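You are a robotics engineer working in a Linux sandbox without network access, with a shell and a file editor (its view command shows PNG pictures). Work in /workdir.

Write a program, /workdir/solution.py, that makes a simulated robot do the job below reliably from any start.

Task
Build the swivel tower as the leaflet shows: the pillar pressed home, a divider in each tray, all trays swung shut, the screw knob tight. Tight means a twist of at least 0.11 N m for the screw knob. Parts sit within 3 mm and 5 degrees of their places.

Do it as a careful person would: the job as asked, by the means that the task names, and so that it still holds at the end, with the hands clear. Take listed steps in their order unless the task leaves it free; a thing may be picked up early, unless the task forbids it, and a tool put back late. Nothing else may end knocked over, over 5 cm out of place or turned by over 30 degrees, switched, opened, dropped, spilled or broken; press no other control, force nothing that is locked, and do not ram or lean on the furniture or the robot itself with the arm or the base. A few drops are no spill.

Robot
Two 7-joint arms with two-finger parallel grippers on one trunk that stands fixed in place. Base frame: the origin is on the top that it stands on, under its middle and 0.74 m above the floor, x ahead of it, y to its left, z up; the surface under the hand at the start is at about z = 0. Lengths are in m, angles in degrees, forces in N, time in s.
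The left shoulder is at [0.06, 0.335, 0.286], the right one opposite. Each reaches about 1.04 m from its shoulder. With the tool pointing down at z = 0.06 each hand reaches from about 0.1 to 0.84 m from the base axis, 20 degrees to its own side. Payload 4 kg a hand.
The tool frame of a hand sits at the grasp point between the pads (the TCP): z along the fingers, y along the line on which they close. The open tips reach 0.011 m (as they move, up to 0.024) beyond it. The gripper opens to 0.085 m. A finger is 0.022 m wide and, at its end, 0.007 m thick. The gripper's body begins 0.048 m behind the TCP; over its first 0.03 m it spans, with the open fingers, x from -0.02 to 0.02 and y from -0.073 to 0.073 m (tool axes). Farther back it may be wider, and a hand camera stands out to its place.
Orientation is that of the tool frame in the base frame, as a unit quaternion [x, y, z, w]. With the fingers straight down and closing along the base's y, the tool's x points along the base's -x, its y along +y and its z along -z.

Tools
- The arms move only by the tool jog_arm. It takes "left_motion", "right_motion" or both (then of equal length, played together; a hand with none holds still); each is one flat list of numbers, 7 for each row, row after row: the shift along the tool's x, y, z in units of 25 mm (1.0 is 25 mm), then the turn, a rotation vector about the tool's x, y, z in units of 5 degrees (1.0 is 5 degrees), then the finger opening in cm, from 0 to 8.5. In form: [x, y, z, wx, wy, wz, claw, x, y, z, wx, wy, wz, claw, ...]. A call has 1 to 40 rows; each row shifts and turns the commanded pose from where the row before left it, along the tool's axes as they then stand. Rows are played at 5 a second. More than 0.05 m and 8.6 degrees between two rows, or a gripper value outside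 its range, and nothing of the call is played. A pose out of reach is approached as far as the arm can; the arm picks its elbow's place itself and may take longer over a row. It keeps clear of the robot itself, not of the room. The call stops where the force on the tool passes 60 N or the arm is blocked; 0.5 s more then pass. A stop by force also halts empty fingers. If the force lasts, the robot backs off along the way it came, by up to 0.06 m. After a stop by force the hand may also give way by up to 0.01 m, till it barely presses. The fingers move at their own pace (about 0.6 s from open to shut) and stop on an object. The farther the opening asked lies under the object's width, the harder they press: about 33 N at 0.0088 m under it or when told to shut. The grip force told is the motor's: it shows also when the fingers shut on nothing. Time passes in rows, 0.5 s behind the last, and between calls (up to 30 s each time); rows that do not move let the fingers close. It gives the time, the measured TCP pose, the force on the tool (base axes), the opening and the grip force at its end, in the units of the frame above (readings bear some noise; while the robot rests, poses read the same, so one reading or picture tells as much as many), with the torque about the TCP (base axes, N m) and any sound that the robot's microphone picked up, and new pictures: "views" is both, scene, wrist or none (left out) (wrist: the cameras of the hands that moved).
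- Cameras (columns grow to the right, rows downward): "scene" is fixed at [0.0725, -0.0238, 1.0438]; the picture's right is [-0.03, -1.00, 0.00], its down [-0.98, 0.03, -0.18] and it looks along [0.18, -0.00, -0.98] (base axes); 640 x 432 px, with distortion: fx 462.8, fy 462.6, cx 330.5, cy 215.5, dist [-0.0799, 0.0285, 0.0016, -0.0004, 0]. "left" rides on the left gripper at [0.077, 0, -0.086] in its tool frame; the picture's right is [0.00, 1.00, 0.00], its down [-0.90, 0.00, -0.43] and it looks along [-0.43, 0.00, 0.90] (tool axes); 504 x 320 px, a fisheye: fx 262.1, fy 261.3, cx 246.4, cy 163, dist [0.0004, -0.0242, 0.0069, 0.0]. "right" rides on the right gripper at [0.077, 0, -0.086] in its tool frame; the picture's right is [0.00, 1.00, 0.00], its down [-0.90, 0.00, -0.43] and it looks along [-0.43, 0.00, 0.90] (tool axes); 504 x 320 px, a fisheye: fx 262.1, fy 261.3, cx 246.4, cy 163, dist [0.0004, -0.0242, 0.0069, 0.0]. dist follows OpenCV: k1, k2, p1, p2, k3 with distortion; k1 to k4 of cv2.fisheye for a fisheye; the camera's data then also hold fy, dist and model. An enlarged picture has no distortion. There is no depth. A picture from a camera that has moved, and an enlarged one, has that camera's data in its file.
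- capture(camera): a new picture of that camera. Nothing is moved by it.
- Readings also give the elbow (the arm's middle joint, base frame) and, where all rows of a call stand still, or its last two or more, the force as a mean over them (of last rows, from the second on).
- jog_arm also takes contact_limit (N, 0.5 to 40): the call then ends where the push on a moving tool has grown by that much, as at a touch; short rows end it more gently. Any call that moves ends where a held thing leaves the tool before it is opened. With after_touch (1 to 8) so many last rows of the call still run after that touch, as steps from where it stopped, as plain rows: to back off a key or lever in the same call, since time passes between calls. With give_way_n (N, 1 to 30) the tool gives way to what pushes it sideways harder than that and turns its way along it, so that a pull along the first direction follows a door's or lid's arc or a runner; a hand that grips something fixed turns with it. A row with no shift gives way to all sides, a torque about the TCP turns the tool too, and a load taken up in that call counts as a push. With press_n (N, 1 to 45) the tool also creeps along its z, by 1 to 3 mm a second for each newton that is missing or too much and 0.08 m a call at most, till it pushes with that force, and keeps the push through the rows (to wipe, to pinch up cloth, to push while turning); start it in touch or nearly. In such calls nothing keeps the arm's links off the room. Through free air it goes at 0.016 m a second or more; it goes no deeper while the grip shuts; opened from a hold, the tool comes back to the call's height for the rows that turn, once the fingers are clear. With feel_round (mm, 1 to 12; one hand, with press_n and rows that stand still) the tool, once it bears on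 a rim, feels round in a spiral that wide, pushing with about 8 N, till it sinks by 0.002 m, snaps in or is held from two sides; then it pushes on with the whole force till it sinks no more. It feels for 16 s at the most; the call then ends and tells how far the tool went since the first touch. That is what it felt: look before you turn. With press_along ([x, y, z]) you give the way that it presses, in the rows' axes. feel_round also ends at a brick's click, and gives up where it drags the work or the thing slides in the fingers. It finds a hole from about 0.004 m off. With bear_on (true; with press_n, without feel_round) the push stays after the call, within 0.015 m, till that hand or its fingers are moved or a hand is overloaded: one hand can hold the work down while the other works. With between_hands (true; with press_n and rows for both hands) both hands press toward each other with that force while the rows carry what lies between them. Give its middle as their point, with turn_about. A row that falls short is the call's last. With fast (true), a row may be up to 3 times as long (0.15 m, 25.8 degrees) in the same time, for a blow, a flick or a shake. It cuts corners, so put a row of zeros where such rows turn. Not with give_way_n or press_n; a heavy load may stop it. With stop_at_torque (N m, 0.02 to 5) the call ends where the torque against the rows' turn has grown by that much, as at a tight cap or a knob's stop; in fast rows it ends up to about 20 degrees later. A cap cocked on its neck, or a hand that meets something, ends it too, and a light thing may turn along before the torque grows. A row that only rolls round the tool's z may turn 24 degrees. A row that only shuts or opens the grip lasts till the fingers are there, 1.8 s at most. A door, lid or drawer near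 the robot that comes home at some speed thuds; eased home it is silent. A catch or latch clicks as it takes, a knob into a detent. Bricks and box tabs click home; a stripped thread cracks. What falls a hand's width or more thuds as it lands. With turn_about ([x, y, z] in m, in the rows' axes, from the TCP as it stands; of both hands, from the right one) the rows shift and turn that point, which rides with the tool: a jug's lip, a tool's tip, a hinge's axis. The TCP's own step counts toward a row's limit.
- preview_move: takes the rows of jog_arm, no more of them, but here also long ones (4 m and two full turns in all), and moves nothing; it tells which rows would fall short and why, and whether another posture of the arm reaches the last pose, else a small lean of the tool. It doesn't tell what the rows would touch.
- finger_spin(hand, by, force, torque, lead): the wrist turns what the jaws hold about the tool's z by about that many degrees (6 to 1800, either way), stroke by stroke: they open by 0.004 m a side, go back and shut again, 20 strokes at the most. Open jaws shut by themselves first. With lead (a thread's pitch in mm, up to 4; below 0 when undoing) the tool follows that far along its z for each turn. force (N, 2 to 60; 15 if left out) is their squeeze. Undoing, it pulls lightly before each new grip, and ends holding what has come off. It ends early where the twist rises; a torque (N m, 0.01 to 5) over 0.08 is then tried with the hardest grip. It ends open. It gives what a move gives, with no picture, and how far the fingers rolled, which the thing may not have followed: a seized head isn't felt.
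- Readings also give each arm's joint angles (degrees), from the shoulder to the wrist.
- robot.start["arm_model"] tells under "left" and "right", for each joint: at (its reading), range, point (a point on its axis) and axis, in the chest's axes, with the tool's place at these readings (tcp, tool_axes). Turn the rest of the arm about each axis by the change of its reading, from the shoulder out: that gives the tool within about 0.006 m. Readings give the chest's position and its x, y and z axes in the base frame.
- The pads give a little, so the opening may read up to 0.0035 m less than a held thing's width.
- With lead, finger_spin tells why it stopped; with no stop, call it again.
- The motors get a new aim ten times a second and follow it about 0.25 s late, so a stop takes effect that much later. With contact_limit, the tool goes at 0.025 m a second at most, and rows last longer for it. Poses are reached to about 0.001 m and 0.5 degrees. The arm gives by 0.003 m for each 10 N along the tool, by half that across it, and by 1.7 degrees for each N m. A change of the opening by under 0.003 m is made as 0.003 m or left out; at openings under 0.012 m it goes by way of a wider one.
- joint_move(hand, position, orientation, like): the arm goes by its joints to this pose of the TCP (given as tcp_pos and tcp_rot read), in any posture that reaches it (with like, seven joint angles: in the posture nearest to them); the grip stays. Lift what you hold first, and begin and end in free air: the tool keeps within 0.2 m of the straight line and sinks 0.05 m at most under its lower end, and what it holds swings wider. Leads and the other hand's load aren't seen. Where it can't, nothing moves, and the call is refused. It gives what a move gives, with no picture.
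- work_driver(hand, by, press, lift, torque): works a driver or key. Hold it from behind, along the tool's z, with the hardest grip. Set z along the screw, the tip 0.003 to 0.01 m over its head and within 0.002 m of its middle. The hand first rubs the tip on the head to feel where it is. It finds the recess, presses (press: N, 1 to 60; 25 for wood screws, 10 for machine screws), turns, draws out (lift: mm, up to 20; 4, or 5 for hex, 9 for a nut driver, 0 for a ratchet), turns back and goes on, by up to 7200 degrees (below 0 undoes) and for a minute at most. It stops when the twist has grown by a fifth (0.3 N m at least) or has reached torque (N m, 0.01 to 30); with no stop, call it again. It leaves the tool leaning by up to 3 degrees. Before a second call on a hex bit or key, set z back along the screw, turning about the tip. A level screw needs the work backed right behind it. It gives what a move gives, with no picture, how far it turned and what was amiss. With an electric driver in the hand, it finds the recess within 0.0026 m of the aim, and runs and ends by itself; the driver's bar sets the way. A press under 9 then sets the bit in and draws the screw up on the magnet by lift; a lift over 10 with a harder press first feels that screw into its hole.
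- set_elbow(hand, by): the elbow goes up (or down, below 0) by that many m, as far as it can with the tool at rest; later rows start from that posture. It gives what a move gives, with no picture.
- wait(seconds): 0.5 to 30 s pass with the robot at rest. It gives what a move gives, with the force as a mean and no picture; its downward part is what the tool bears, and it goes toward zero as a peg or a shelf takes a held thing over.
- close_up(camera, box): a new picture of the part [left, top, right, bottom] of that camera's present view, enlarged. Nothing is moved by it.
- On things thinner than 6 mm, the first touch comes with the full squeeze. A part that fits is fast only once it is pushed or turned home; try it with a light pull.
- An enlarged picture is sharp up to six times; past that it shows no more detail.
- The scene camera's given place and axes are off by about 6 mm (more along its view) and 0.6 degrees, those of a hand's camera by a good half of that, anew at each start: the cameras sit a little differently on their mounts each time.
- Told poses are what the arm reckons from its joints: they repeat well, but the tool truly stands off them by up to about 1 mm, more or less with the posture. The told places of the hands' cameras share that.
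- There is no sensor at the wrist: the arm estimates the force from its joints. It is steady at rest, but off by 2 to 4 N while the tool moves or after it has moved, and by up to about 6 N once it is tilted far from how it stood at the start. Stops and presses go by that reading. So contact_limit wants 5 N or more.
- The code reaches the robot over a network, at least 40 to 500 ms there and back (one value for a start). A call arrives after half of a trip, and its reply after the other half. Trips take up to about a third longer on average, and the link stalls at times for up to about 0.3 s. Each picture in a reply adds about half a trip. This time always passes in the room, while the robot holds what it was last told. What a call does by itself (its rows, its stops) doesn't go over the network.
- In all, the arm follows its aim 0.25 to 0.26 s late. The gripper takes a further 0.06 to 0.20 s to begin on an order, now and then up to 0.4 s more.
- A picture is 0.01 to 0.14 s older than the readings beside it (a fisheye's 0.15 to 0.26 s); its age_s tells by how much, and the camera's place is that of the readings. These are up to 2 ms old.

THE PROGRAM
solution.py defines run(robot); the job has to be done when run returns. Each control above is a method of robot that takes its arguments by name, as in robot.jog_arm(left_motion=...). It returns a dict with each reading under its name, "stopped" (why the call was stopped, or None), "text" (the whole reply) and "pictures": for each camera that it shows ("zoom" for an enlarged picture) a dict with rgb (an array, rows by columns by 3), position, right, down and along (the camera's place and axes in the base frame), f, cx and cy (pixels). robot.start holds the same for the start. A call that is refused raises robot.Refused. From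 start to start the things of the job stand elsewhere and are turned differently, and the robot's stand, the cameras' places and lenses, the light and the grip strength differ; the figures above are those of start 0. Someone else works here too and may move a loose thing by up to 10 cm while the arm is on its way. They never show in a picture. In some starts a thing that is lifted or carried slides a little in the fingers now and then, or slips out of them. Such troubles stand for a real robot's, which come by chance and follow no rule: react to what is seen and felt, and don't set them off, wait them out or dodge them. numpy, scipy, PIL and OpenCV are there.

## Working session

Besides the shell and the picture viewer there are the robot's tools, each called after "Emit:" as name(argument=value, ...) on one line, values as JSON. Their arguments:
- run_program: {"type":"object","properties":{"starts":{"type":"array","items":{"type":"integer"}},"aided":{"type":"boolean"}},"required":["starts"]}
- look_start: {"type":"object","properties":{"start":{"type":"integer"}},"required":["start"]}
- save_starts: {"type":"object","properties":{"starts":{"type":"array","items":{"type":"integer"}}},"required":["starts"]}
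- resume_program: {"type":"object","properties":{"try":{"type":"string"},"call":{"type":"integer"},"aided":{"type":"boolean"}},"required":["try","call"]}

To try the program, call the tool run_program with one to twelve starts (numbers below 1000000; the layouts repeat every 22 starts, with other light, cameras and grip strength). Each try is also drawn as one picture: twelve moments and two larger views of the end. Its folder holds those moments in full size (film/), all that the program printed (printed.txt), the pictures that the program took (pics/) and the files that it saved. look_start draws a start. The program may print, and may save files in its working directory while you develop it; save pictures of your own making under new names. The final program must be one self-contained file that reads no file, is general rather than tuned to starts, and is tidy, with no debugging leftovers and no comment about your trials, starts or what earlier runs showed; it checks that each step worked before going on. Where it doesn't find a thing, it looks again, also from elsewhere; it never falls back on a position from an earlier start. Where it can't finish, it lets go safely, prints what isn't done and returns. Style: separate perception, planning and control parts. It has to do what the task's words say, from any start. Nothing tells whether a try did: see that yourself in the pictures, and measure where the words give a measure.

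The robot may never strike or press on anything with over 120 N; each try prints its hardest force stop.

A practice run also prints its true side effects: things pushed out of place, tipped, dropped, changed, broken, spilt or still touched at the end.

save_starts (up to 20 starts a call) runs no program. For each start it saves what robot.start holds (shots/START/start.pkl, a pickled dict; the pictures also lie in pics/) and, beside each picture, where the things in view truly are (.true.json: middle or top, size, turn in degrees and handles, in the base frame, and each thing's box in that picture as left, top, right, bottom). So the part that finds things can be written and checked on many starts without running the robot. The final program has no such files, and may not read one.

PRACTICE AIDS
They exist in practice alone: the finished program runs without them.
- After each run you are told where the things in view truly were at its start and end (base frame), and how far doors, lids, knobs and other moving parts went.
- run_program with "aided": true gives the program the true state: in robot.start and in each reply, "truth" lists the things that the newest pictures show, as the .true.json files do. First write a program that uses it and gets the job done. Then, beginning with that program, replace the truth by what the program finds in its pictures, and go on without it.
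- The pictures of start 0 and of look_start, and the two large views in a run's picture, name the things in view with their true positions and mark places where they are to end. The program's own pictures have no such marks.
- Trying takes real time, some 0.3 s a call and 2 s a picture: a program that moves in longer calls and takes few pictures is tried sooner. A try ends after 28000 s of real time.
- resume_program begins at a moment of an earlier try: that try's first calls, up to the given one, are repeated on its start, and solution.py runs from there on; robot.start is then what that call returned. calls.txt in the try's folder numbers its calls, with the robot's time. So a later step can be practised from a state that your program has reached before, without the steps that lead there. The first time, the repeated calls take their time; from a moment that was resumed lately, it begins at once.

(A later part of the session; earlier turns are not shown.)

```bash
cd /workdir; cat src/30_perception*
```

```text
# ======================================================================================
# Perception
# ======================================================================================

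@dataclass(eq=False)
class Body:
    """A shape at a pose; fits move it along and about the axes of `pivot`, a pose within it."""
    shape: Shape
    pose: np.ndarray
    pivot: np.ndarray = field(default_factory=shift)

    @property
    def frame(self):
        return self.pose @ self.pivot

    def step(self, change):
        self.pose = self.frame @ nudge(change) @ inv(self.pivot)

    def solids(self):
        return [solid.moved(self.pose) for solid in self.shape.solids]

    def skin(self):
        return place(self.pose, self.shape.skin())


def assembly(shown, hidden=()):
    """One shape made of several bodies; the hidden ones add no outlines."""
    return Shape([], [solid for body in (*shown, *hidden) for solid in body.solids()],
                 [Piece(body.shape, body.pose) for body in shown])


class Mount:
    """How a camera truly sits against its told place, and how well that is known."""

    def __init__(self, place_doubt, angle_doubt):
        self.error = np.eye(4)
        self.weight = np.diag(np.repeat([place_doubt, np.radians(angle_doubt)], 3) ** -2.0)

    def pin(self, point, off):
        """Notes that a known point, given in the camera's frame, is seen `off` from its place."""
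        self.error = self.error @ shift(*-off)
        lever = np.c_[np.eye(3), np.cross(np.eye(3), point).T]
        self.weight = self.weight + lever.T @ lever / (0.15 * MM) ** 2


def told_pose(picture):
    """The pose of the camera that took a picture: x to the right, y down, z along the view."""
    pose = shift(*picture["position"])
    pose[:3, :3] = Rotation.from_matrix(
        np.array([picture[axis] for axis in ("right", "down", "along")]).T).as_matrix()
    return pose


class Camera:
    """The lens of a picture at a told pose; `cover` holds the solids of the hand that carries it."""

    def __init__(self, picture, told, mount, cover):
        self.picture, self.told, self.mount, self.cover = picture, told, mount, cover
        self.size = np.array(picture["rgb"].shape[1::-1])

    @property
    def pose(self):
        return self.told @ self.mount.error

    def project(self, points):
        """The pixels of points, and whether they lie in the picture."""
        picture, pose = self.picture, self.pose
        p = (points - pose[:3, 3]) @ pose[:3, :3]
        flat = p[..., :2] / np.maximum(p[..., 2:], 1e-3)
        square = (flat ** 2).sum(-1, keepdims=True) + 1e-12
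        if picture.get("model") == "fisheye":
            angle = np.arctan(np.sqrt(square))
            bend = np.polyval([*picture["dist"][::-1], 1], angle ** 2)
            flat = flat * angle * bend / np.sqrt(square)
        elif picture.get("dist") is not None:
            k1, k2, p1, p2, k3 = picture["dist"]
            flat = (flat * (np.polyval([k3, k2, k1, 1], square) + 2 * flat @ [[p2], [p1]])
                    + square * [p2, p1])
        focal = [picture["f"], picture.get("fy", picture["f"])]
        pixels = flat * focal + [picture["cx"], picture["cy"]]
        inside = (pixels > 2).all(-1) & (pixels < self.size - 3).all(-1) & (square[..., 0] < 3.2)
        return pixels, inside

    def visible(self, points, solids=()):
        seen, eye = self.project(points)[1], self.pose[:3, 3]
        for solid in [*self.cover, *solids]:
            seen &= ~solid.hides(eye, points)
        return seen


class View(Camera):
    """A camera with the picture that it took."""

    def __init__(self, picture, mount, cover=()):
        super().__init__(picture, told_pose(picture), mount, cover)
        rgb = cv2.GaussianBlur(picture["rgb"].astype(np.float32), (0, 0), 0.6)
        self.colours = np.dstack([rgb, rgb.min(2)])

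    def read(self, pixels):
        """Red, green, blue and whiteness at a two-dimensional array of pixels."""
        return cv2.remap(self.colours, pixels.astype(np.float32), None, cv2.INTER_LINEAR,
                         borderMode=cv2.BORDER_REPLICATE)

    def colour(self, points, solids=()):
        """The median colour of the points in sight, or None if there are too few."""
        seen = self.visible(points, solids)
        if seen.sum() < 8:
            return None
        return np.median(self.read(self.project(points[seen])[0][None])[0, :, :3], axis=0)


class EdgeTrace:
    """The edges that a view shows across the visible samples of a body's outline."""
    STEP = 0.5

    def __init__(self, body, view, solids):
        self.view, self.body = view, body
        eye = place(inv(body.pose), view.pose[:3, 3])
        samples = body.shape.samples(eye)
        points = place(body.pose, samples[:, :3])
        seen = view.visible(points, [*solids, *body.solids()])
        along = samples[:, 3:6] @ body.pose[:3, :3].T
        pixels = view.project(points)[0]
        slope = np.stack([view.project(points + 1e-5 * axis)[0] - pixels
                          for axis in np.eye(3)], -1) / 1e-5
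        tangent = np.einsum("nij,nj->ni", slope, along)
        seen &= norm(tangent, axis=1) > 0.2 * norm(slope[:, 0], axis=1)
        self.total, self.count = len(samples), int(seen.sum())
        self.local, self.white = samples[seen, :3], samples[seen, 6]
        self.points, self.pixels, self.tangent = points[seen], pixels[seen], unit(tangent[seen])
        self.normal = self.tangent[:, ::-1] * [-1, 1]
        self.pull = np.einsum("ni,nij->nj", self.normal, slope[seen])

    def response(self, pose):
        """How far each edge moves, in pixels, per step of whatever has that pose."""
        pull = self.pull @ pose[:3, :3]
        return np.c_[pull, np.cross(place(inv(pose), self.points), pull)]

    def scan(self, reach):
        """Finds the edges within `reach` pixels: their offsets and strengths."""
        ticks = np.arange(-np.ceil(reach / self.STEP) - 3, np.ceil(reach / self.STEP) + 4)
        across = self.pixels[:, None] + (ticks * self.STEP)[:, None] * self.normal[:, None]
        left, middle, right = (self.view.read(across + side * self.tangent[:, None])
                               for side in (-1, 0, 1))
        colour = (left + middle + right) / 3
        rise = colour[:, 2:] - colour[:, :-2]
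        slant = norm((right - left)[:, 1:-1, :3], axis=2) / 2 / np.sqrt(3)
        size = np.where(self.white[:, None] == 0, norm(rise[..., :3], axis=2) / np.sqrt(3),
                        np.maximum(rise[..., 3] * -self.white[:, None], 0))
        before, peak, after = size[:, :-2], size[:, 1:-1], size[:, 2:]
        contrast = peak / (colour[:, 2:-2, :3].mean(2) + 25)
        strength = contrast ** 2 / (contrast ** 2 + 0.05 ** 2)
        strength *= peak ** 2 / (peak ** 2 + (2 * slant[:, 1:-1]) ** 2 + 1e-6)
        self.strength = np.where((peak > before) & (peak >= after), strength, 0)
        bend = np.minimum(before - 2 * peak + after, -1e-6)
        self.offset = (ticks[2:-2] + np.clip((before - after) / (2 * bend), -1, 1)) * self.STEP

    def nearest(self, blur):
        """For each sample, the offset and the weight of the likeliest edge."""
        weight = self.strength * np.exp(-0.5 * (self.offset / blur[:, None]) ** 2)
        best = np.arange(self.count), weight.argmax(1)
        return self.offset[best], weight[best]

    def blur(self, doubt):
        """A doubt in metres as pixels."""
        return np.hypot(norm(self.pull, axis=1) * doubt, 0.6)

    def votes(self, steps, doubt):
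        """The support of the edges for each of some small steps of the body."""
        moves = self.response(self.body.frame) @ steps.T
        self.scan(min(abs(moves).max(), 80) + 1)
        sigma = np.median(self.blur(doubt)) / self.STEP
        spread = cv2.GaussianBlur(self.strength.astype(np.float32), (2 * int(3 * sigma) + 1, 1),
                                  sigma) * sigma * np.sqrt(2 * np.pi)
        width = spread.shape[1]
        index = np.clip(np.rint(moves / self.STEP).astype(int) + width // 2, 0, width - 1)
        return np.take_along_axis(np.minimum(spread, 1), index, 1).sum(0)


def traces_of(body, views, solids):
    traces = (EdgeTrace(body, view, solids) for view in views)
    return [trace for trace in traces if trace.count >= 6]


def in_metres(six):
    """Three lengths in millimetres and three angles in degrees as metres and radians."""
    return np.array(six, float) * np.repeat([MM, np.pi / 180], 3)


def search(body, views, span, solids=(), ticks=15):
    """Moves a body to the best place on a grid of steps within `span` (mm and degrees)."""
    span = in_metres(span)
    axes = [np.linspace(-s, s, ticks) if s else [0] for s in span]
    steps = np.array(list(itertools.product(*axes)))
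    doubt = max(span[:3].max(), 0.04 * span[3:].max()) / (ticks - 1)
    traces = traces_of(body, views, solids)
    if traces:
        votes = sum(trace.votes(steps, doubt) for trace in traces)
        votes *= 1 - 0.03 * ((steps / np.maximum(span, 1e-9)) ** 2).sum(1)
        body.step(steps[votes.argmax()])


def refine(bodies, views, freedom, solids=(), mounts=(), doubts=(1.0, 0.6, 0.4, 0.25)):
    """Fits bodies to the edges next to their outlines, and with them the given mounts.

    `freedom` tells how far a body may be off along and about its axes (mm and degrees).
    """
    size = 6 * (len(bodies) + len(mounts))
    stiffness = np.diag(np.maximum(in_metres(freedom), 1e-7) ** -2.0)
    starts = [body.frame for body in bodies] + [mount.error for mount in mounts]
    priors = [stiffness] * len(bodies) + [mount.weight for mount in mounts]
    for doubt in doubts:
        matrix, vector = np.zeros((size, size)), np.zeros(size)
        now = [body.frame for body in bodies] + [mount.error for mount in mounts]
        for k, prior in enumerate(priors):
            matrix[6 * k:6 * k + 6, 6 * k:6 * k + 6] = prior
            vector[6 * k:6 * k + 6] = prior @ step_between(now[k], starts[k])
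        for k, body in enumerate(bodies):
            others = [s for other in bodies if other is not body for s in other.solids()]
            for trace in traces_of(body, views, [*solids, *others]):
                blur = trace.blur(doubt * MM)
                trace.scan(2.5 * blur.max())
                offset, weight = trace.nearest(blur)
                rows = np.zeros((trace.count, size))
                rows[:, 6 * k:6 * k + 6] = trace.response(body.frame)
                if trace.view.mount in mounts:
                    m = 6 * (len(bodies) + mounts.index(trace.view.mount))
                    rows[:, m:m + 6] = -trace.response(trace.view.pose)
                weight = weight / trace.blur(0.3 * MM) ** 2
                matrix += rows.T @ (rows * weight[:, None])
                vector += rows.T @ (offset * weight)
        step = np.linalg.solve(matrix, vector).reshape(-1, 6)
        for body, change in zip(bodies, step):
            body.step(change)
        for mount, change in zip(mounts, step[len(bodies):]):
            mount.error = mount.error @ nudge(change)


def support(body, view, solids=()):
    """The share of a body's visible outline that lies on edges, and the share that is visible."""
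    trace = EdgeTrace(body, view, solids)
    if trace.count < 6:
        return 0.0, 0.0
    blur = trace.blur(0.4 * MM)
    trace.scan(2 * blur.max())
    return trace.nearest(blur)[1].mean(), trace.count / trace.total


def agreement(body, views, solids=(), least_seen=0.4):
    """The mean support of the three best views that show enough of a body."""
    found = [support(body, view, solids) for view in views]
    shares = [share for share, seen in found if seen > least_seen]
    return np.mean(sorted(shares)[-3:]) if shares else 0.0


def hue_of(body, views, samples, solids=()):
    """The hue and the saturation at some samples of a body; None for both if none are in sight."""
    colours = [view.colour(place(body.pose, samples[:, :3]), solids) for view in views]
    colours = [colour / (colour.max() + 10) for colour in colours if colour is not None]
    if not colours:
        return None, None
    hue, saturation, _ = colorsys.rgb_to_hsv(*np.median(colours, axis=0))
    return 360 * hue, saturation


def has_colour(name, hue, saturation):
    """Whether a colour suits the named part."""
    if hue is None:
        return False
    if name in TRAY_HUES:
        nearest = min(TRAY_HUES, key=lambda tray: abs(wrap(TRAY_HUES[tray] - hue)))
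        return saturation > 0.2 and name == nearest
    if name == "lid":
        return 15 < hue < 50
    if name == "knob":
        return 0.1 < saturation < 0.75 and abs(wrap(hue - 5)) < 24
    return saturation < 0.2


def flute_contrast(divider, view, solids, steps):
    """For each small step of a divider, how plainly its flute shows and ends where it should."""
    x = np.arange(-44.5, 45)
    x = x[(abs(flute(x)) > 0.6) & (abs(abs(x) - 37) > 1.2)]
    light, dark = (np.c_[x, side * flute(x), np.full(len(x), 20)] * MM for side in (1, -1))
    seen = view.visible(place(divider.pose, light), solids)
    x, shades = x[seen], []
    if (abs(x) < 37).sum() < 12:
        return np.zeros(len(steps))
    for points in (light, dark):
        points = place(inv(divider.pivot), points[seen])
        moved = points + steps[:, None, :3] + np.cross(steps[:, None, 3:], points)
        shades.append(view.read(view.project(place(divider.frame, moved))[0])[..., :3].mean(2))
    contrast = (shades[0] - shades[1]) / (shades[0] + shades[1] + 10)
    beyond = sum(np.maximum(contrast[:, side * x > 37].sum(1), 0) for side in (1, -1))
    return (contrast[:, abs(x) < 37].sum(1) - beyond) / (abs(x) < 37).sum()


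class Plan:
    """The directions of the edges that some views show, laid out on a level plane."""
    CELL = 2 * MM

    def __init__(self, views, height, region, solids=()):
        self.corner, far = np.array(region, float)
        coarse = np.ceil((far - self.corner) / (4 * self.CELL)).astype(int)
        x, y = (self.corner[k] + (4 * np.arange(coarse[k]) + 1.5) * self.CELL for k in (0, 1))
        points = np.dstack([*np.meshgrid(x, y), np.full(coarse[::-1], height)])
        total, self.field = 1e-3, 0
        for view in views:
            pixels = view.project(points)[0]
            detail = np.minimum(*(norm(np.gradient(pixels, axis=k), axis=2) for k in (0, 1))) / 4
            weight = view.visible(points, solids) * np.minimum(detail, 1.3) ** 3
            weight = cv2.resize(cv2.erode(weight, None), None, fx=4, fy=4)[..., None]
            colour = view.read(cv2.resize(pixels, None, fx=4, fy=4))[..., :3]
            colour = cv2.GaussianBlur(np.log(colour + 20), (0, 0), 0.6)
            dx, dy = (cv2.Sobel(colour, -1, *order, scale=0.125) for order in ((1, 0), (0, 1)))
            xx, yy, xy = (cv2.transform(product, np.ones((1, 3)) / 3)
                          for product in (dx * dx, dy * dy, dx * dy))
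            self.field += weight * np.dstack([yy - xx, -2 * xy]) / (xx + yy + 0.03 ** 2)[..., None]
< truncated lines 321-426 >
...illar on its stand; the pose is that of the stand."""
        shape = assembly([Body(STAND, shift()), Body(PILLAR, shift(z=STAND_TOP))])
        return self.best([self.settle(shape, pose, 8)
                          for pose in self.plan(6).peaks(STAND_OUTLINE, range(0, 90, 10), 8)], 0.35)

    def knob(self):
        found = []
        for pose in self.plan(15).peaks(arc(14, 15, spacing=2), [0], 10):
            score, body = self.settle(KNOB, pose, 0)
            hue, saturation = hue_of(body, self.views, arc(10, 19, spacing=2))
            if has_colour("knob", hue, saturation):
                found.append((score * np.exp(-(wrap(hue - 5) / 24) ** 4), body))
        return self.best(found, 0.3)


class Heap:
    """The edges that some views show at all heights of a region, to find a fallen part in."""
    CELL, LEVEL, LEVELS, BORDER, WAYS = 2 * Plan.CELL, 8 * MM, 24, 20, 8

    def __init__(self, views, region, solids):
        self.views, self.solids, self.corner = views, solids, np.r_[region[0], 0]
        fields = [Plan(views, level * self.LEVEL, region, solids).field
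                  for level in range(self.LEVELS)]
        self.edges = []    # for each direction, the strength of the edges by level, y and x
        for angle in np.arange(self.WAYS) * 2 * np.pi / self.WAYS:
            along = np.float32([np.cos(angle), np.sin(angle)])
            maps = np.clip([cv2.dilate(field @ along, None)[::2, ::2] for field in fields], 0, 1)
            self.edges.append(np.pad(np.int16(255 * maps), ((0, 0), *[[self.BORDER] * 2] * 2)))

    @staticmethod
    def attitudes(looks):
        """Poses on the table that bring each side of a part to the top."""
        for tilt in range(0, 91 if looks.spin == 180 else 181, 18):
            count = max(1, 2 * round(looks.spin * np.sin(np.radians(tilt)) / 40))
            for spin in np.arange(count) * looks.spin / count:
                pose = turn_y(tilt) @ turn_z(spin) @ inv(looks.shape.middle())
                yield shift(z=-place(pose, looks.shape.skin())[:, 2].min()) @ pose

    def peaks(self, looks, attitude, top):
        """The best scores and poses of a part in one attitude that rests no higher than `top`."""
        eye = place(inv(attitude), (0, 0, 0.4))
        samples = looks.shape.samples(eye)
        samples = samples[~np.any([s.hides(eye, samples[:, :3]) for s in looks.shape.solids], 0)
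                          & (abs(samples[:, 3:6] @ attitude[2, :3]) < 0.8)]
        count = min(len(samples), 48)
        samples = np.vstack([samples[np.arange(count) * len(samples) // count], *looks.voids])
        points, along = place(attitude, samples[:, :3]), samples[:, 3:6] @ attitude[:3, :3].T
        levels = np.rint(points[:, 2] / self.LEVEL).astype(int).clip(0)
        yaws = np.linspace(0, 360, int(900 * norm(points[:, :2], axis=1).max()), endpoint=False)
        size = np.array(self.edges[0].shape) - [levels.max(), 2 * self.BORDER, 2 * self.BORDER]
        size[0] = min(size[0], top / self.LEVEL + 2)
        scores = np.zeros((len(yaws), *size), np.int16)
        for score, yaw in zip(scores, yaws):
            cells = np.rint(place(turn_z(yaw), points) / self.CELL).astype(int) + self.BORDER
            ways = (np.arctan2(along[:, 1], along[:, 0]) / np.pi + yaw / 180) * self.WAYS
            for k, ((x, y, _), z, way) in enumerate(zip(cells, levels, ways)):
                edges = self.edges[round(way) % self.WAYS]
                edges = edges[z:z + size[0], y:y + size[1], x:x + size[2]]
                score += edges if k < count else -edges
        best = scores.max((0, 1))
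        tops = np.argwhere(best == cv2.dilate(best, np.ones((7, 7))))
        for y, x in tops[np.argsort(-best[tuple(tops.T)])[:5]]:
            yaw, z = np.unravel_index(scores[..., y, x].argmax(), scores.shape[:2])
            spot = self.corner + [x * self.CELL, y * self.CELL, z * self.LEVEL]
            yield best[y, x] / count, shift(*spot) @ turn_z(yaws[yaw]) @ attitude

    def guesses(self, name, shape, top, known):
        """Where a part may lie, the likeliest first; `known` are the places of its like."""
        looks, pivot, bodies = LOOKS[shape], shape.middle(), []
        peaks = [peak for pose in self.attitudes(looks) for peak in self.peaks(looks, pose, top)]
        for _, pose in sorted(peaks, key=lambda peak: -peak[0]):
            body = Body(looks.shape, pose, pivot)
            if (len(bodies) < 50 and rests(body, self.solids, 10 * MM)
                    and all(norm((body.frame - other @ pivot)[:3, 3]) > 0.012 for other in known)
                    and shows_colour(name, body, looks, self.views, self.solids)):
                refine([body], self.views, (5, 5, 5, 10, 10, 10), self.solids,
                       doubts=(3, 2, 1.2, 0.7, 0.4))
                bodies.append(body)
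        return sorted((body for body in bodies if rests(body, self.solids, 6 * MM)),
                      key=lambda body: -evidence(body, self.views, self.solids))


def rests(body, solids, leeway):
    """Whether a body lies on the table or on some solids, give or take a leeway."""
    points = np.vstack([solid.surface(8 * MM) for solid in body.solids()])
    lowest = points[:, 2].min()
    return lowest > -leeway and min(lowest, clearance(points, solids)) < leeway


def shows_colour(name, body, looks, views, solids):
    """Whether a body has its part's colour; one that is seen edge on is given the benefit."""
    hue, saturation = hue_of(body, views, looks.patches, [*solids, *body.solids()])
    return hue is None or has_colour(name, hue, saturation)


def evidence(body, views, solids):
    """How surely views show a body: the more of its outline they bear out, the surer."""
    found = [np.zeros(1)]
    for trace in traces_of(body, views, solids):
        blur = trace.blur(0.4 * MM)
        trace.scan(2 * blur.max())
        found.append(trace.nearest(blur)[1] - 0.35)
    found = np.concatenate(found)
    return found.sum() / np.sqrt(len(found))


class Scene:
    """Where the things of the job are: loose ones on the table, built ones on the foot."""

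    def __init__(self):
        self.foot = None      # the pose of the tower
        self.fixed = {}       # the stand and the rack
        self.loose = {}
        self.built = {}       # with poses in the tower's frame, in the order of building

    def tower(self, but=None, bare=False):
        """The foot with what is built on it, as one body; a bare one shows foot and pillar only."""
        parts = [body for name, body in self.built.items() if name != but]
        layers = [body for body in parts if body.shape in (TRAY, LID) and not bare]
        shown = [Body(FOOT, shift()), *(body for body in parts if body.shape is PILLAR)]
        shown += layers[-1:]
        return Body(assembly(shown, [body for body in parts if body not in shown]), self.foot)

    def track(self, view, solids=(), turns=(0,)):
        """Finds the tower a little off its noted place, perhaps turned round its rod."""
        shape, solids = self.tower().shape, [*solids, *self.on_table()]
        guesses = [Body(shape, self.foot @ swung(angle)) for angle in turns]
        self.foot = levelled(max(guesses, key=lambda g: fit_on_table(g, [view], solids, 6, 5)).pose)

    def refit(self, views, solids, pivot):
        """Fits the tower closely at a point, then its top tray; gives the views' agreement."""
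        base, solids = self.tower(bare=True), solids + self.on_table()
        base.pose, base.pivot = levelled(self.foot), shift(*pivot)
        refine([base], views, (2, 2, 1, 0.25, 0.25, 2), solids, doubts=(1, 0.6, 0.4, 0.25, 0.2))
        self.foot = levelled(base.frame, base.frame[2, 3]) @ inv(base.pivot)
        name = self.open_tray()
        if name:
            noted = self.built[name].pose
            tray = Body(TRAY, self.foot @ swung(yaw_of(noted), noted[2, 3]), ROD)
            others = solids + self.tower(name).solids()
            search(tray, views, (0, 0, 0, 0, 0, 6), others, ticks=25)
            refine([tray], views[-1:], (0.7, 0.7, 0.5, 0, 0, 2), others)
            self.built[name].pose = levelled(inv(self.foot) @ tray.pose, noted[2, 3])
        return agreement(base, views, solids, 0.1)

    def seat(self, step):
        """Where a part belongs; a divider goes where its tray has swung to."""
        if step.kind.shape is DIVIDER:
            return self.foot @ self.built[self.open_tray()].pose @ shift(z=TRAY_FLOOR)
        return self.foot @ step.seat

    def on_table(self, but=None):
        """The solids of all that is not in the tower."""
        bodies = [body for name, body in {**self.fixed, **self.loose}.items() if name != but]
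        return [solid for body in bodies for solid in body.solids()]

    def solids(self, but=None, but_built=None):
        tower = [] if self.foot is None else self.tower(but_built).solids()
        return self.on_table(but) + tower

    def open_tray(self):
        """The name of the top tray, unless there is none or the lid is on it."""
        layers = [name for name, body in self.built.items() if body.shape in (TRAY, LID)]
        return layers[-1] if layers and layers[-1] in TRAY_HUES else None

    def set_rack(self, rack, names):
        """Notes the rack, with its y toward the stand, and the named dividers in its slots."""
        toward = place(inv(rack.pose), self.fixed["stand"].pose[:3, 3])
        rack.pose = rack.pose @ turn_z(0 if toward[1] > 0 else 180)
        self.fixed["rack"] = rack
        for slot, name in enumerate(names):
            self.loose[name] = Body(DIVIDER, rack.pose @ shift(0, (2 - slot) * SLOT_PITCH, SLOT_FLOOR))

    def bench(self):
        """The frame of the work place: at the stand, and turned like the rack."""
        return shift(*self.fixed["stand"].pose[:3, 3]) @ turn_z(yaw_of(self.fixed["rack"].pose))


def calibrate_on_pads(pictures, eye, mount, gap):
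    """Pins a hand camera's mount by where its pictures show the pads; `eye` is its told pose."""
    views = [View(picture, mount) for picture in pictures]
    for view in views:
        view.told = eye
    pads = Body(pad_outline(gap), shift())
    search(pads, views, (9, 9, 9, 0, 0, 0), ticks=19)
    refine([pads], views, (3, 3, 3, 0.3, 0.3, 0.3))
    if agreement(pads, views) > 0.5:
        mount.pin(inv(eye)[:3, 3], pads.pose[:3, 3] @ eye[:3, :3])


def fit_on_table(body, views, solids, span=6, turning=4):
    """Fits a body that stands level within `span` mm of its pose; gives the views' agreement."""
    search(body, views, (span, span, 0, 0, 0, turning), solids, ticks=13)
    refine([body], views, (3, 3, 0.5, 0.2, 0.2, turning), solids)
    return agreement(body, views, solids, 0.12)


def fit_turnable(body, views, solids):
    """Fits a tray or the lid: first its middle, then its turn."""
    fit_on_table(body, views, solids, 7, 0)
    ears = body.shape.marks()
    turned = [Body(ears, body.pose @ turn_z(angle)) for angle in (0, -12, 12, -24, 24)]
    best = max(turned, key=lambda guess: fit_on_table(guess, views, solids, 0, 7))
    body.pose = body.pose @ turn_z(yaw_of(inv(body.pose) @ best.pose))
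    refine([body], views, (3, 3, 0.5, 0.2, 0.2, 4), solids)
    return min(agreement(body, views, solids, 0.12),
               agreement(Body(ears, body.pose), views, solids, 0.12) + 0.1)


def fit_in_tower(body, views, solids):
    """Fits a part that may sit a little high, askew or turned on the tower."""
    turning, tipping = 8 * (body.shape in (TRAY, LID)), 2 * (body.shape is not KNOB)
    search(body, views, (3, 3, 3, 0, 0, turning), solids, ticks=7)
    refine([body], views, (2, 2, 1.5, tipping, tipping, turning), solids,
           doubts=(1.5, 1, 0.7, 0.4, 0.25))
    return agreement(body, views, solids, 0.1)


def fit_divider(body, view, solids, span):
    """Fits a divider within `span` (mm and degrees) of its pose; gives its flute's contrast."""
    start, coarse = body.frame, np.array([1, 0.6, 1, 1, 2, 0.8])
    likely = in_metres((3, 6, 1.5, 1, 1.5, 3))
    for span, ticks in ((span, coarse), (np.minimum(span, coarse), coarse / 4)):
        axes = [np.linspace(-s, s, 2 * int(np.ceil(s / tick)) + 1) for s, tick in zip(span, ticks)]
        steps = in_metres(list(itertools.product(*axes)))
        contrast = flute_contrast(body, view, solids, steps)
        far = np.log1p(((steps + step_between(start, body.frame)) / likely) ** 2).sum(1)
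        best = np.argmax((contrast + 0.01) * (1 - 0.05 * far))
        body.step(steps[best])
    return contrast[best]


def fit_in_hand(body, view):
    """Fits a part whose pivot lies between the pads, where it may have slid and swung."""
    if body.shape is DIVIDER:
        view = View(view.picture, view.mount)    # the top edge shows between the fingers
        return fit_divider(body, view, [], (6, 2.4, 4, 0, 10, 0)) > 0.14
    across, along = (0, 2.4, 0, 3, 0, 3), (5, 0, 3, 0, 9, 0)
    orders, freedom = ([], [across, along], [along, across], [along]), (2, 0.8, 1.5, 1.5, 2.5, 2)
    if body.shape is KNOB:
        orders, freedom = ([(4, 2.4, 0, 0, 0, 0)],), (2, 0.8, 0.2, 0, 0, 0)
    guesses = [Body(body.shape, body.pose, body.pivot) for _ in orders]
    for guess, order in zip(guesses, orders):
        for span in order:
            search(guess, [view], span, ticks=17)
        for doubts in ((2, 1.5, 1.0, 0.6), (1.0, 0.7, 0.5, 0.3, 0.2)):
            if body.shape in (TRAY, LID):
                marks = Body(body.shape.marks(), guess.pose)
                search(marks, [view], (0, 0, 0, 0, 0, 7), ticks=29)
                guess.pose = marks.pose
            refine([guess], [view], freedom, doubts=doubts)
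    body.pose = max(guesses, key=lambda guess: agreement(guess, [view], [], 0.08)).pose
    return agreement(body, [view], [], 0.08) > 0.4


def fit_stray(name, shape, poses, close, others, solids):
    """Fits a part that lies anyhow, from the best of some poses; gives it, or None.

    It must show plainly in the close view; the other views tell how far it is from that.
    """
    looks, views = LOOKS[shape], [close, *others]
    guesses = [Body(looks.shape, pose, shape.middle()) for pose in poses]
    for guess in guesses:
        freedom = (4, 4, 4, 6, 6, 6) if others else (2, 2, 2, 3, 3, 3)
        refine([guess], views, freedom, solids, doubts=(2, 1.4, 1, 0.7, 0.5, 0.3))
    body = max(guesses, key=lambda guess: evidence(guess, views, solids))
    seen = agreement(body, [close], solids, 0.12) > 0.45
    if shape is DIVIDER:
        flips = [body.frame @ turn_y(angle) @ inv(body.pivot) for angle in (0, 180)]
        if abs(body.pose[2, 2]) < 0.8:
            body.pose = max(flips, key=lambda pose: support(Body(CUT_CORNERS, pose), close)[0])
        else:
            body.pose = max(flips, key=lambda pose: pose[2, 2])
            seen = fit_divider(Body(DIVIDER, body.pose), close, solids, (4, 1.8, 0, 0, 0, 1.6)) > 0.2
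    if seen and shows_colour(name, body, looks, [close], solids):
        return Body(shape, body.pose)
    return None
```

```bash
cd /workdir; sed -n 318,430p src/30_perception*
```

```text
            xx, yy, xy = (cv2.transform(product, np.ones((1, 3)) / 3)
                          for product in (dx * dx, dy * dy, dx * dy))
            self.field += weight * np.dstack([yy - xx, -2 * xy]) / (xx + yy + 0.03 ** 2)[..., None]
            total += weight
        self.field = (self.field / total).astype(np.float32)

    def template(self, outline, yaw):
        """The cells of a turned outline and the directions expected there."""
        cells = np.rint(place(turn_z(yaw), outline[:, :3])[:, :2] / self.CELL).astype(int)
        x, y = place(turn_z(yaw), outline[:, 3:6]).T[:2]
        return cells, np.c_[x * x - y * y, 2 * x * y] / len(outline)

    def match(self, outline, yaw):
        """How well a turned outline fits at each cell."""
        cells, directions = self.template(outline, yaw)
        half = abs(cells).max()
        kernel = np.zeros((2 * half + 1, 2 * half + 1, 2), np.float32)
        np.add.at(kernel, (cells[:, 1] + half, cells[:, 0] + half), directions)
        return sum(cv2.filter2D(self.field[..., k], -1, kernel[..., k],
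                                borderType=cv2.BORDER_CONSTANT) for k in (0, 1))

    def peaks(self, outline, yaws, count):
        """The poses at which an outline fits best, the best first."""
        scores = np.array([self.match(outline, yaw) for yaw in yaws])
        best = scores.max(0)
        rows, columns = np.nonzero((best == cv2.dilate(best, np.ones((15, 15)))) & (best > 0.15))
        order = np.argsort(-best[rows, columns])[:count]
        return [shift(*self.corner + np.array([c, r]) * self.CELL)
                @ turn_z(yaws[scores[:, r, c].argmax()])
                for r, c in zip(rows[order], columns[order])]

    def heading(self, outline, pose):
        """The pose, turned on the spot to where an outline fits best."""
        centre = np.rint((pose[:2, 3] - self.corner) / self.CELL).astype(int)

        def score(yaw):
            cells, directions = self.template(outline, yaw)
            column, row = np.clip(cells + centre, 0, np.array(self.field.shape[1::-1]) - 1).T
            return (self.field[row, column] * directions).sum()

        return shift(*pose[:3, 3]) @ turn_z(max(range(0, 360, 3), key=score))


class Finder:
    """Finds the parts that stand on the table, within a region that some views show."""

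    def __init__(self, views, region, solids=()):
        self.views, self.region, self.solids, self.plans = views, region, list(solids), {}

    def plan(self, height):
        if height not in self.plans:
            self.plans[height] = Plan(self.views, height * MM, self.region, self.solids)
        return self.plans[height]

    def settle(self, shape, pose, turning=4):
        """A body fitted on the table near a pose, and how well the views agree with it."""
        body = Body(shape, pose)
        views = sorted((view for view in self.views if view.visible(pose[None, :3, 3]).all()),
                       key=lambda view: norm(view.pose[:3, 3] - pose[:3, 3])
                       / view.picture["f"])[:4] or self.views
        search(body, views, (3, 3, 0, 0, 0, turning), self.solids, ticks=7)
        refine([body], views, (3, 3, 0, 0, 0, turning), self.solids, doubts=(0.8, 0.5, 0.3))
        return agreement(body, views, self.solids, 0.25), body

    @staticmethod
    def best(found, least):
        score, body = max(found, key=lambda item: item[0], default=(0, None))
        return body if score >= least else None

    def rims(self):
        return [Body(RIM, pose) for pose in self.plan(24).peaks(TRAY_RIM, [0], 5)]

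    def find(self, name):
        """A thing by its name, or None."""
        if name in TRAY_HUES:
            return self.best([(score, body) for score, body in self.trays
                              if has_colour(name, *hue_of(body, self.views, arc(18, 3)))], 0.33)
        return {"foot": self.foot, "rack": self.rack, "pillar": self.pillar, "lid": self.lid,
                "knob": self.knob}[name]()

    def trays(self):
        """What may be trays, each with its score."""
        plan = self.plan(24)
        return [self.settle(TRAY, plan.heading(TRAY_SLEEVE, pose))
                for pose in plan.peaks(TRAY_RIM, [0], 9)]

    def lid(self):
        plan = self.plan(6)
        found = [self.settle(LID, plan.heading(np.vstack(LID.edges[:-1]), pose))
                 for pose in plan.peaks(arc(42, 7), [0], 9)]
        return self.best([(score, body) for score, body in found
                          if has_colour("lid", *hue_of(body, self.views, arc(26, 7)))], 0.55)

    def foot(self, shape=FOOT):
        square = rectangle(125, 125, 15, corner=14.5)
        centre = shift(*-np.array(FOOT_MIDDLE) * MM)
        return self.best([self.settle(shape, pose @ turn_z(quarter) @ centre)
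                          for pose in self.plan(15).peaks(square, range(0, 90, 5), 3)
                          for quarter in range(0, 360, 90)], 0.5)

    def rack(self):
        """The rack; its dividers tell its place best, as its outline half matches a slot away."""
        found = (self.settle(RACK, pose)
                 for pose in self.plan(28).peaks(SLOT_LINES, range(0, 180, 6), 3))
        return next((body for score, body in found if score > 0.45), None)

    def pillar(self):
        """The pillar on its stand; the pose is that of the stand."""
        shape = assembly([Body(STAND, shift()), Body(PILLAR, shift(z=STAND_TOP))])
        return self.best([self.settle(shape, pose, 8)
                          for pose in self.plan(6).peaks(STAND_OUTLINE, range(0, 90, 10), 8)], 0.35)
```

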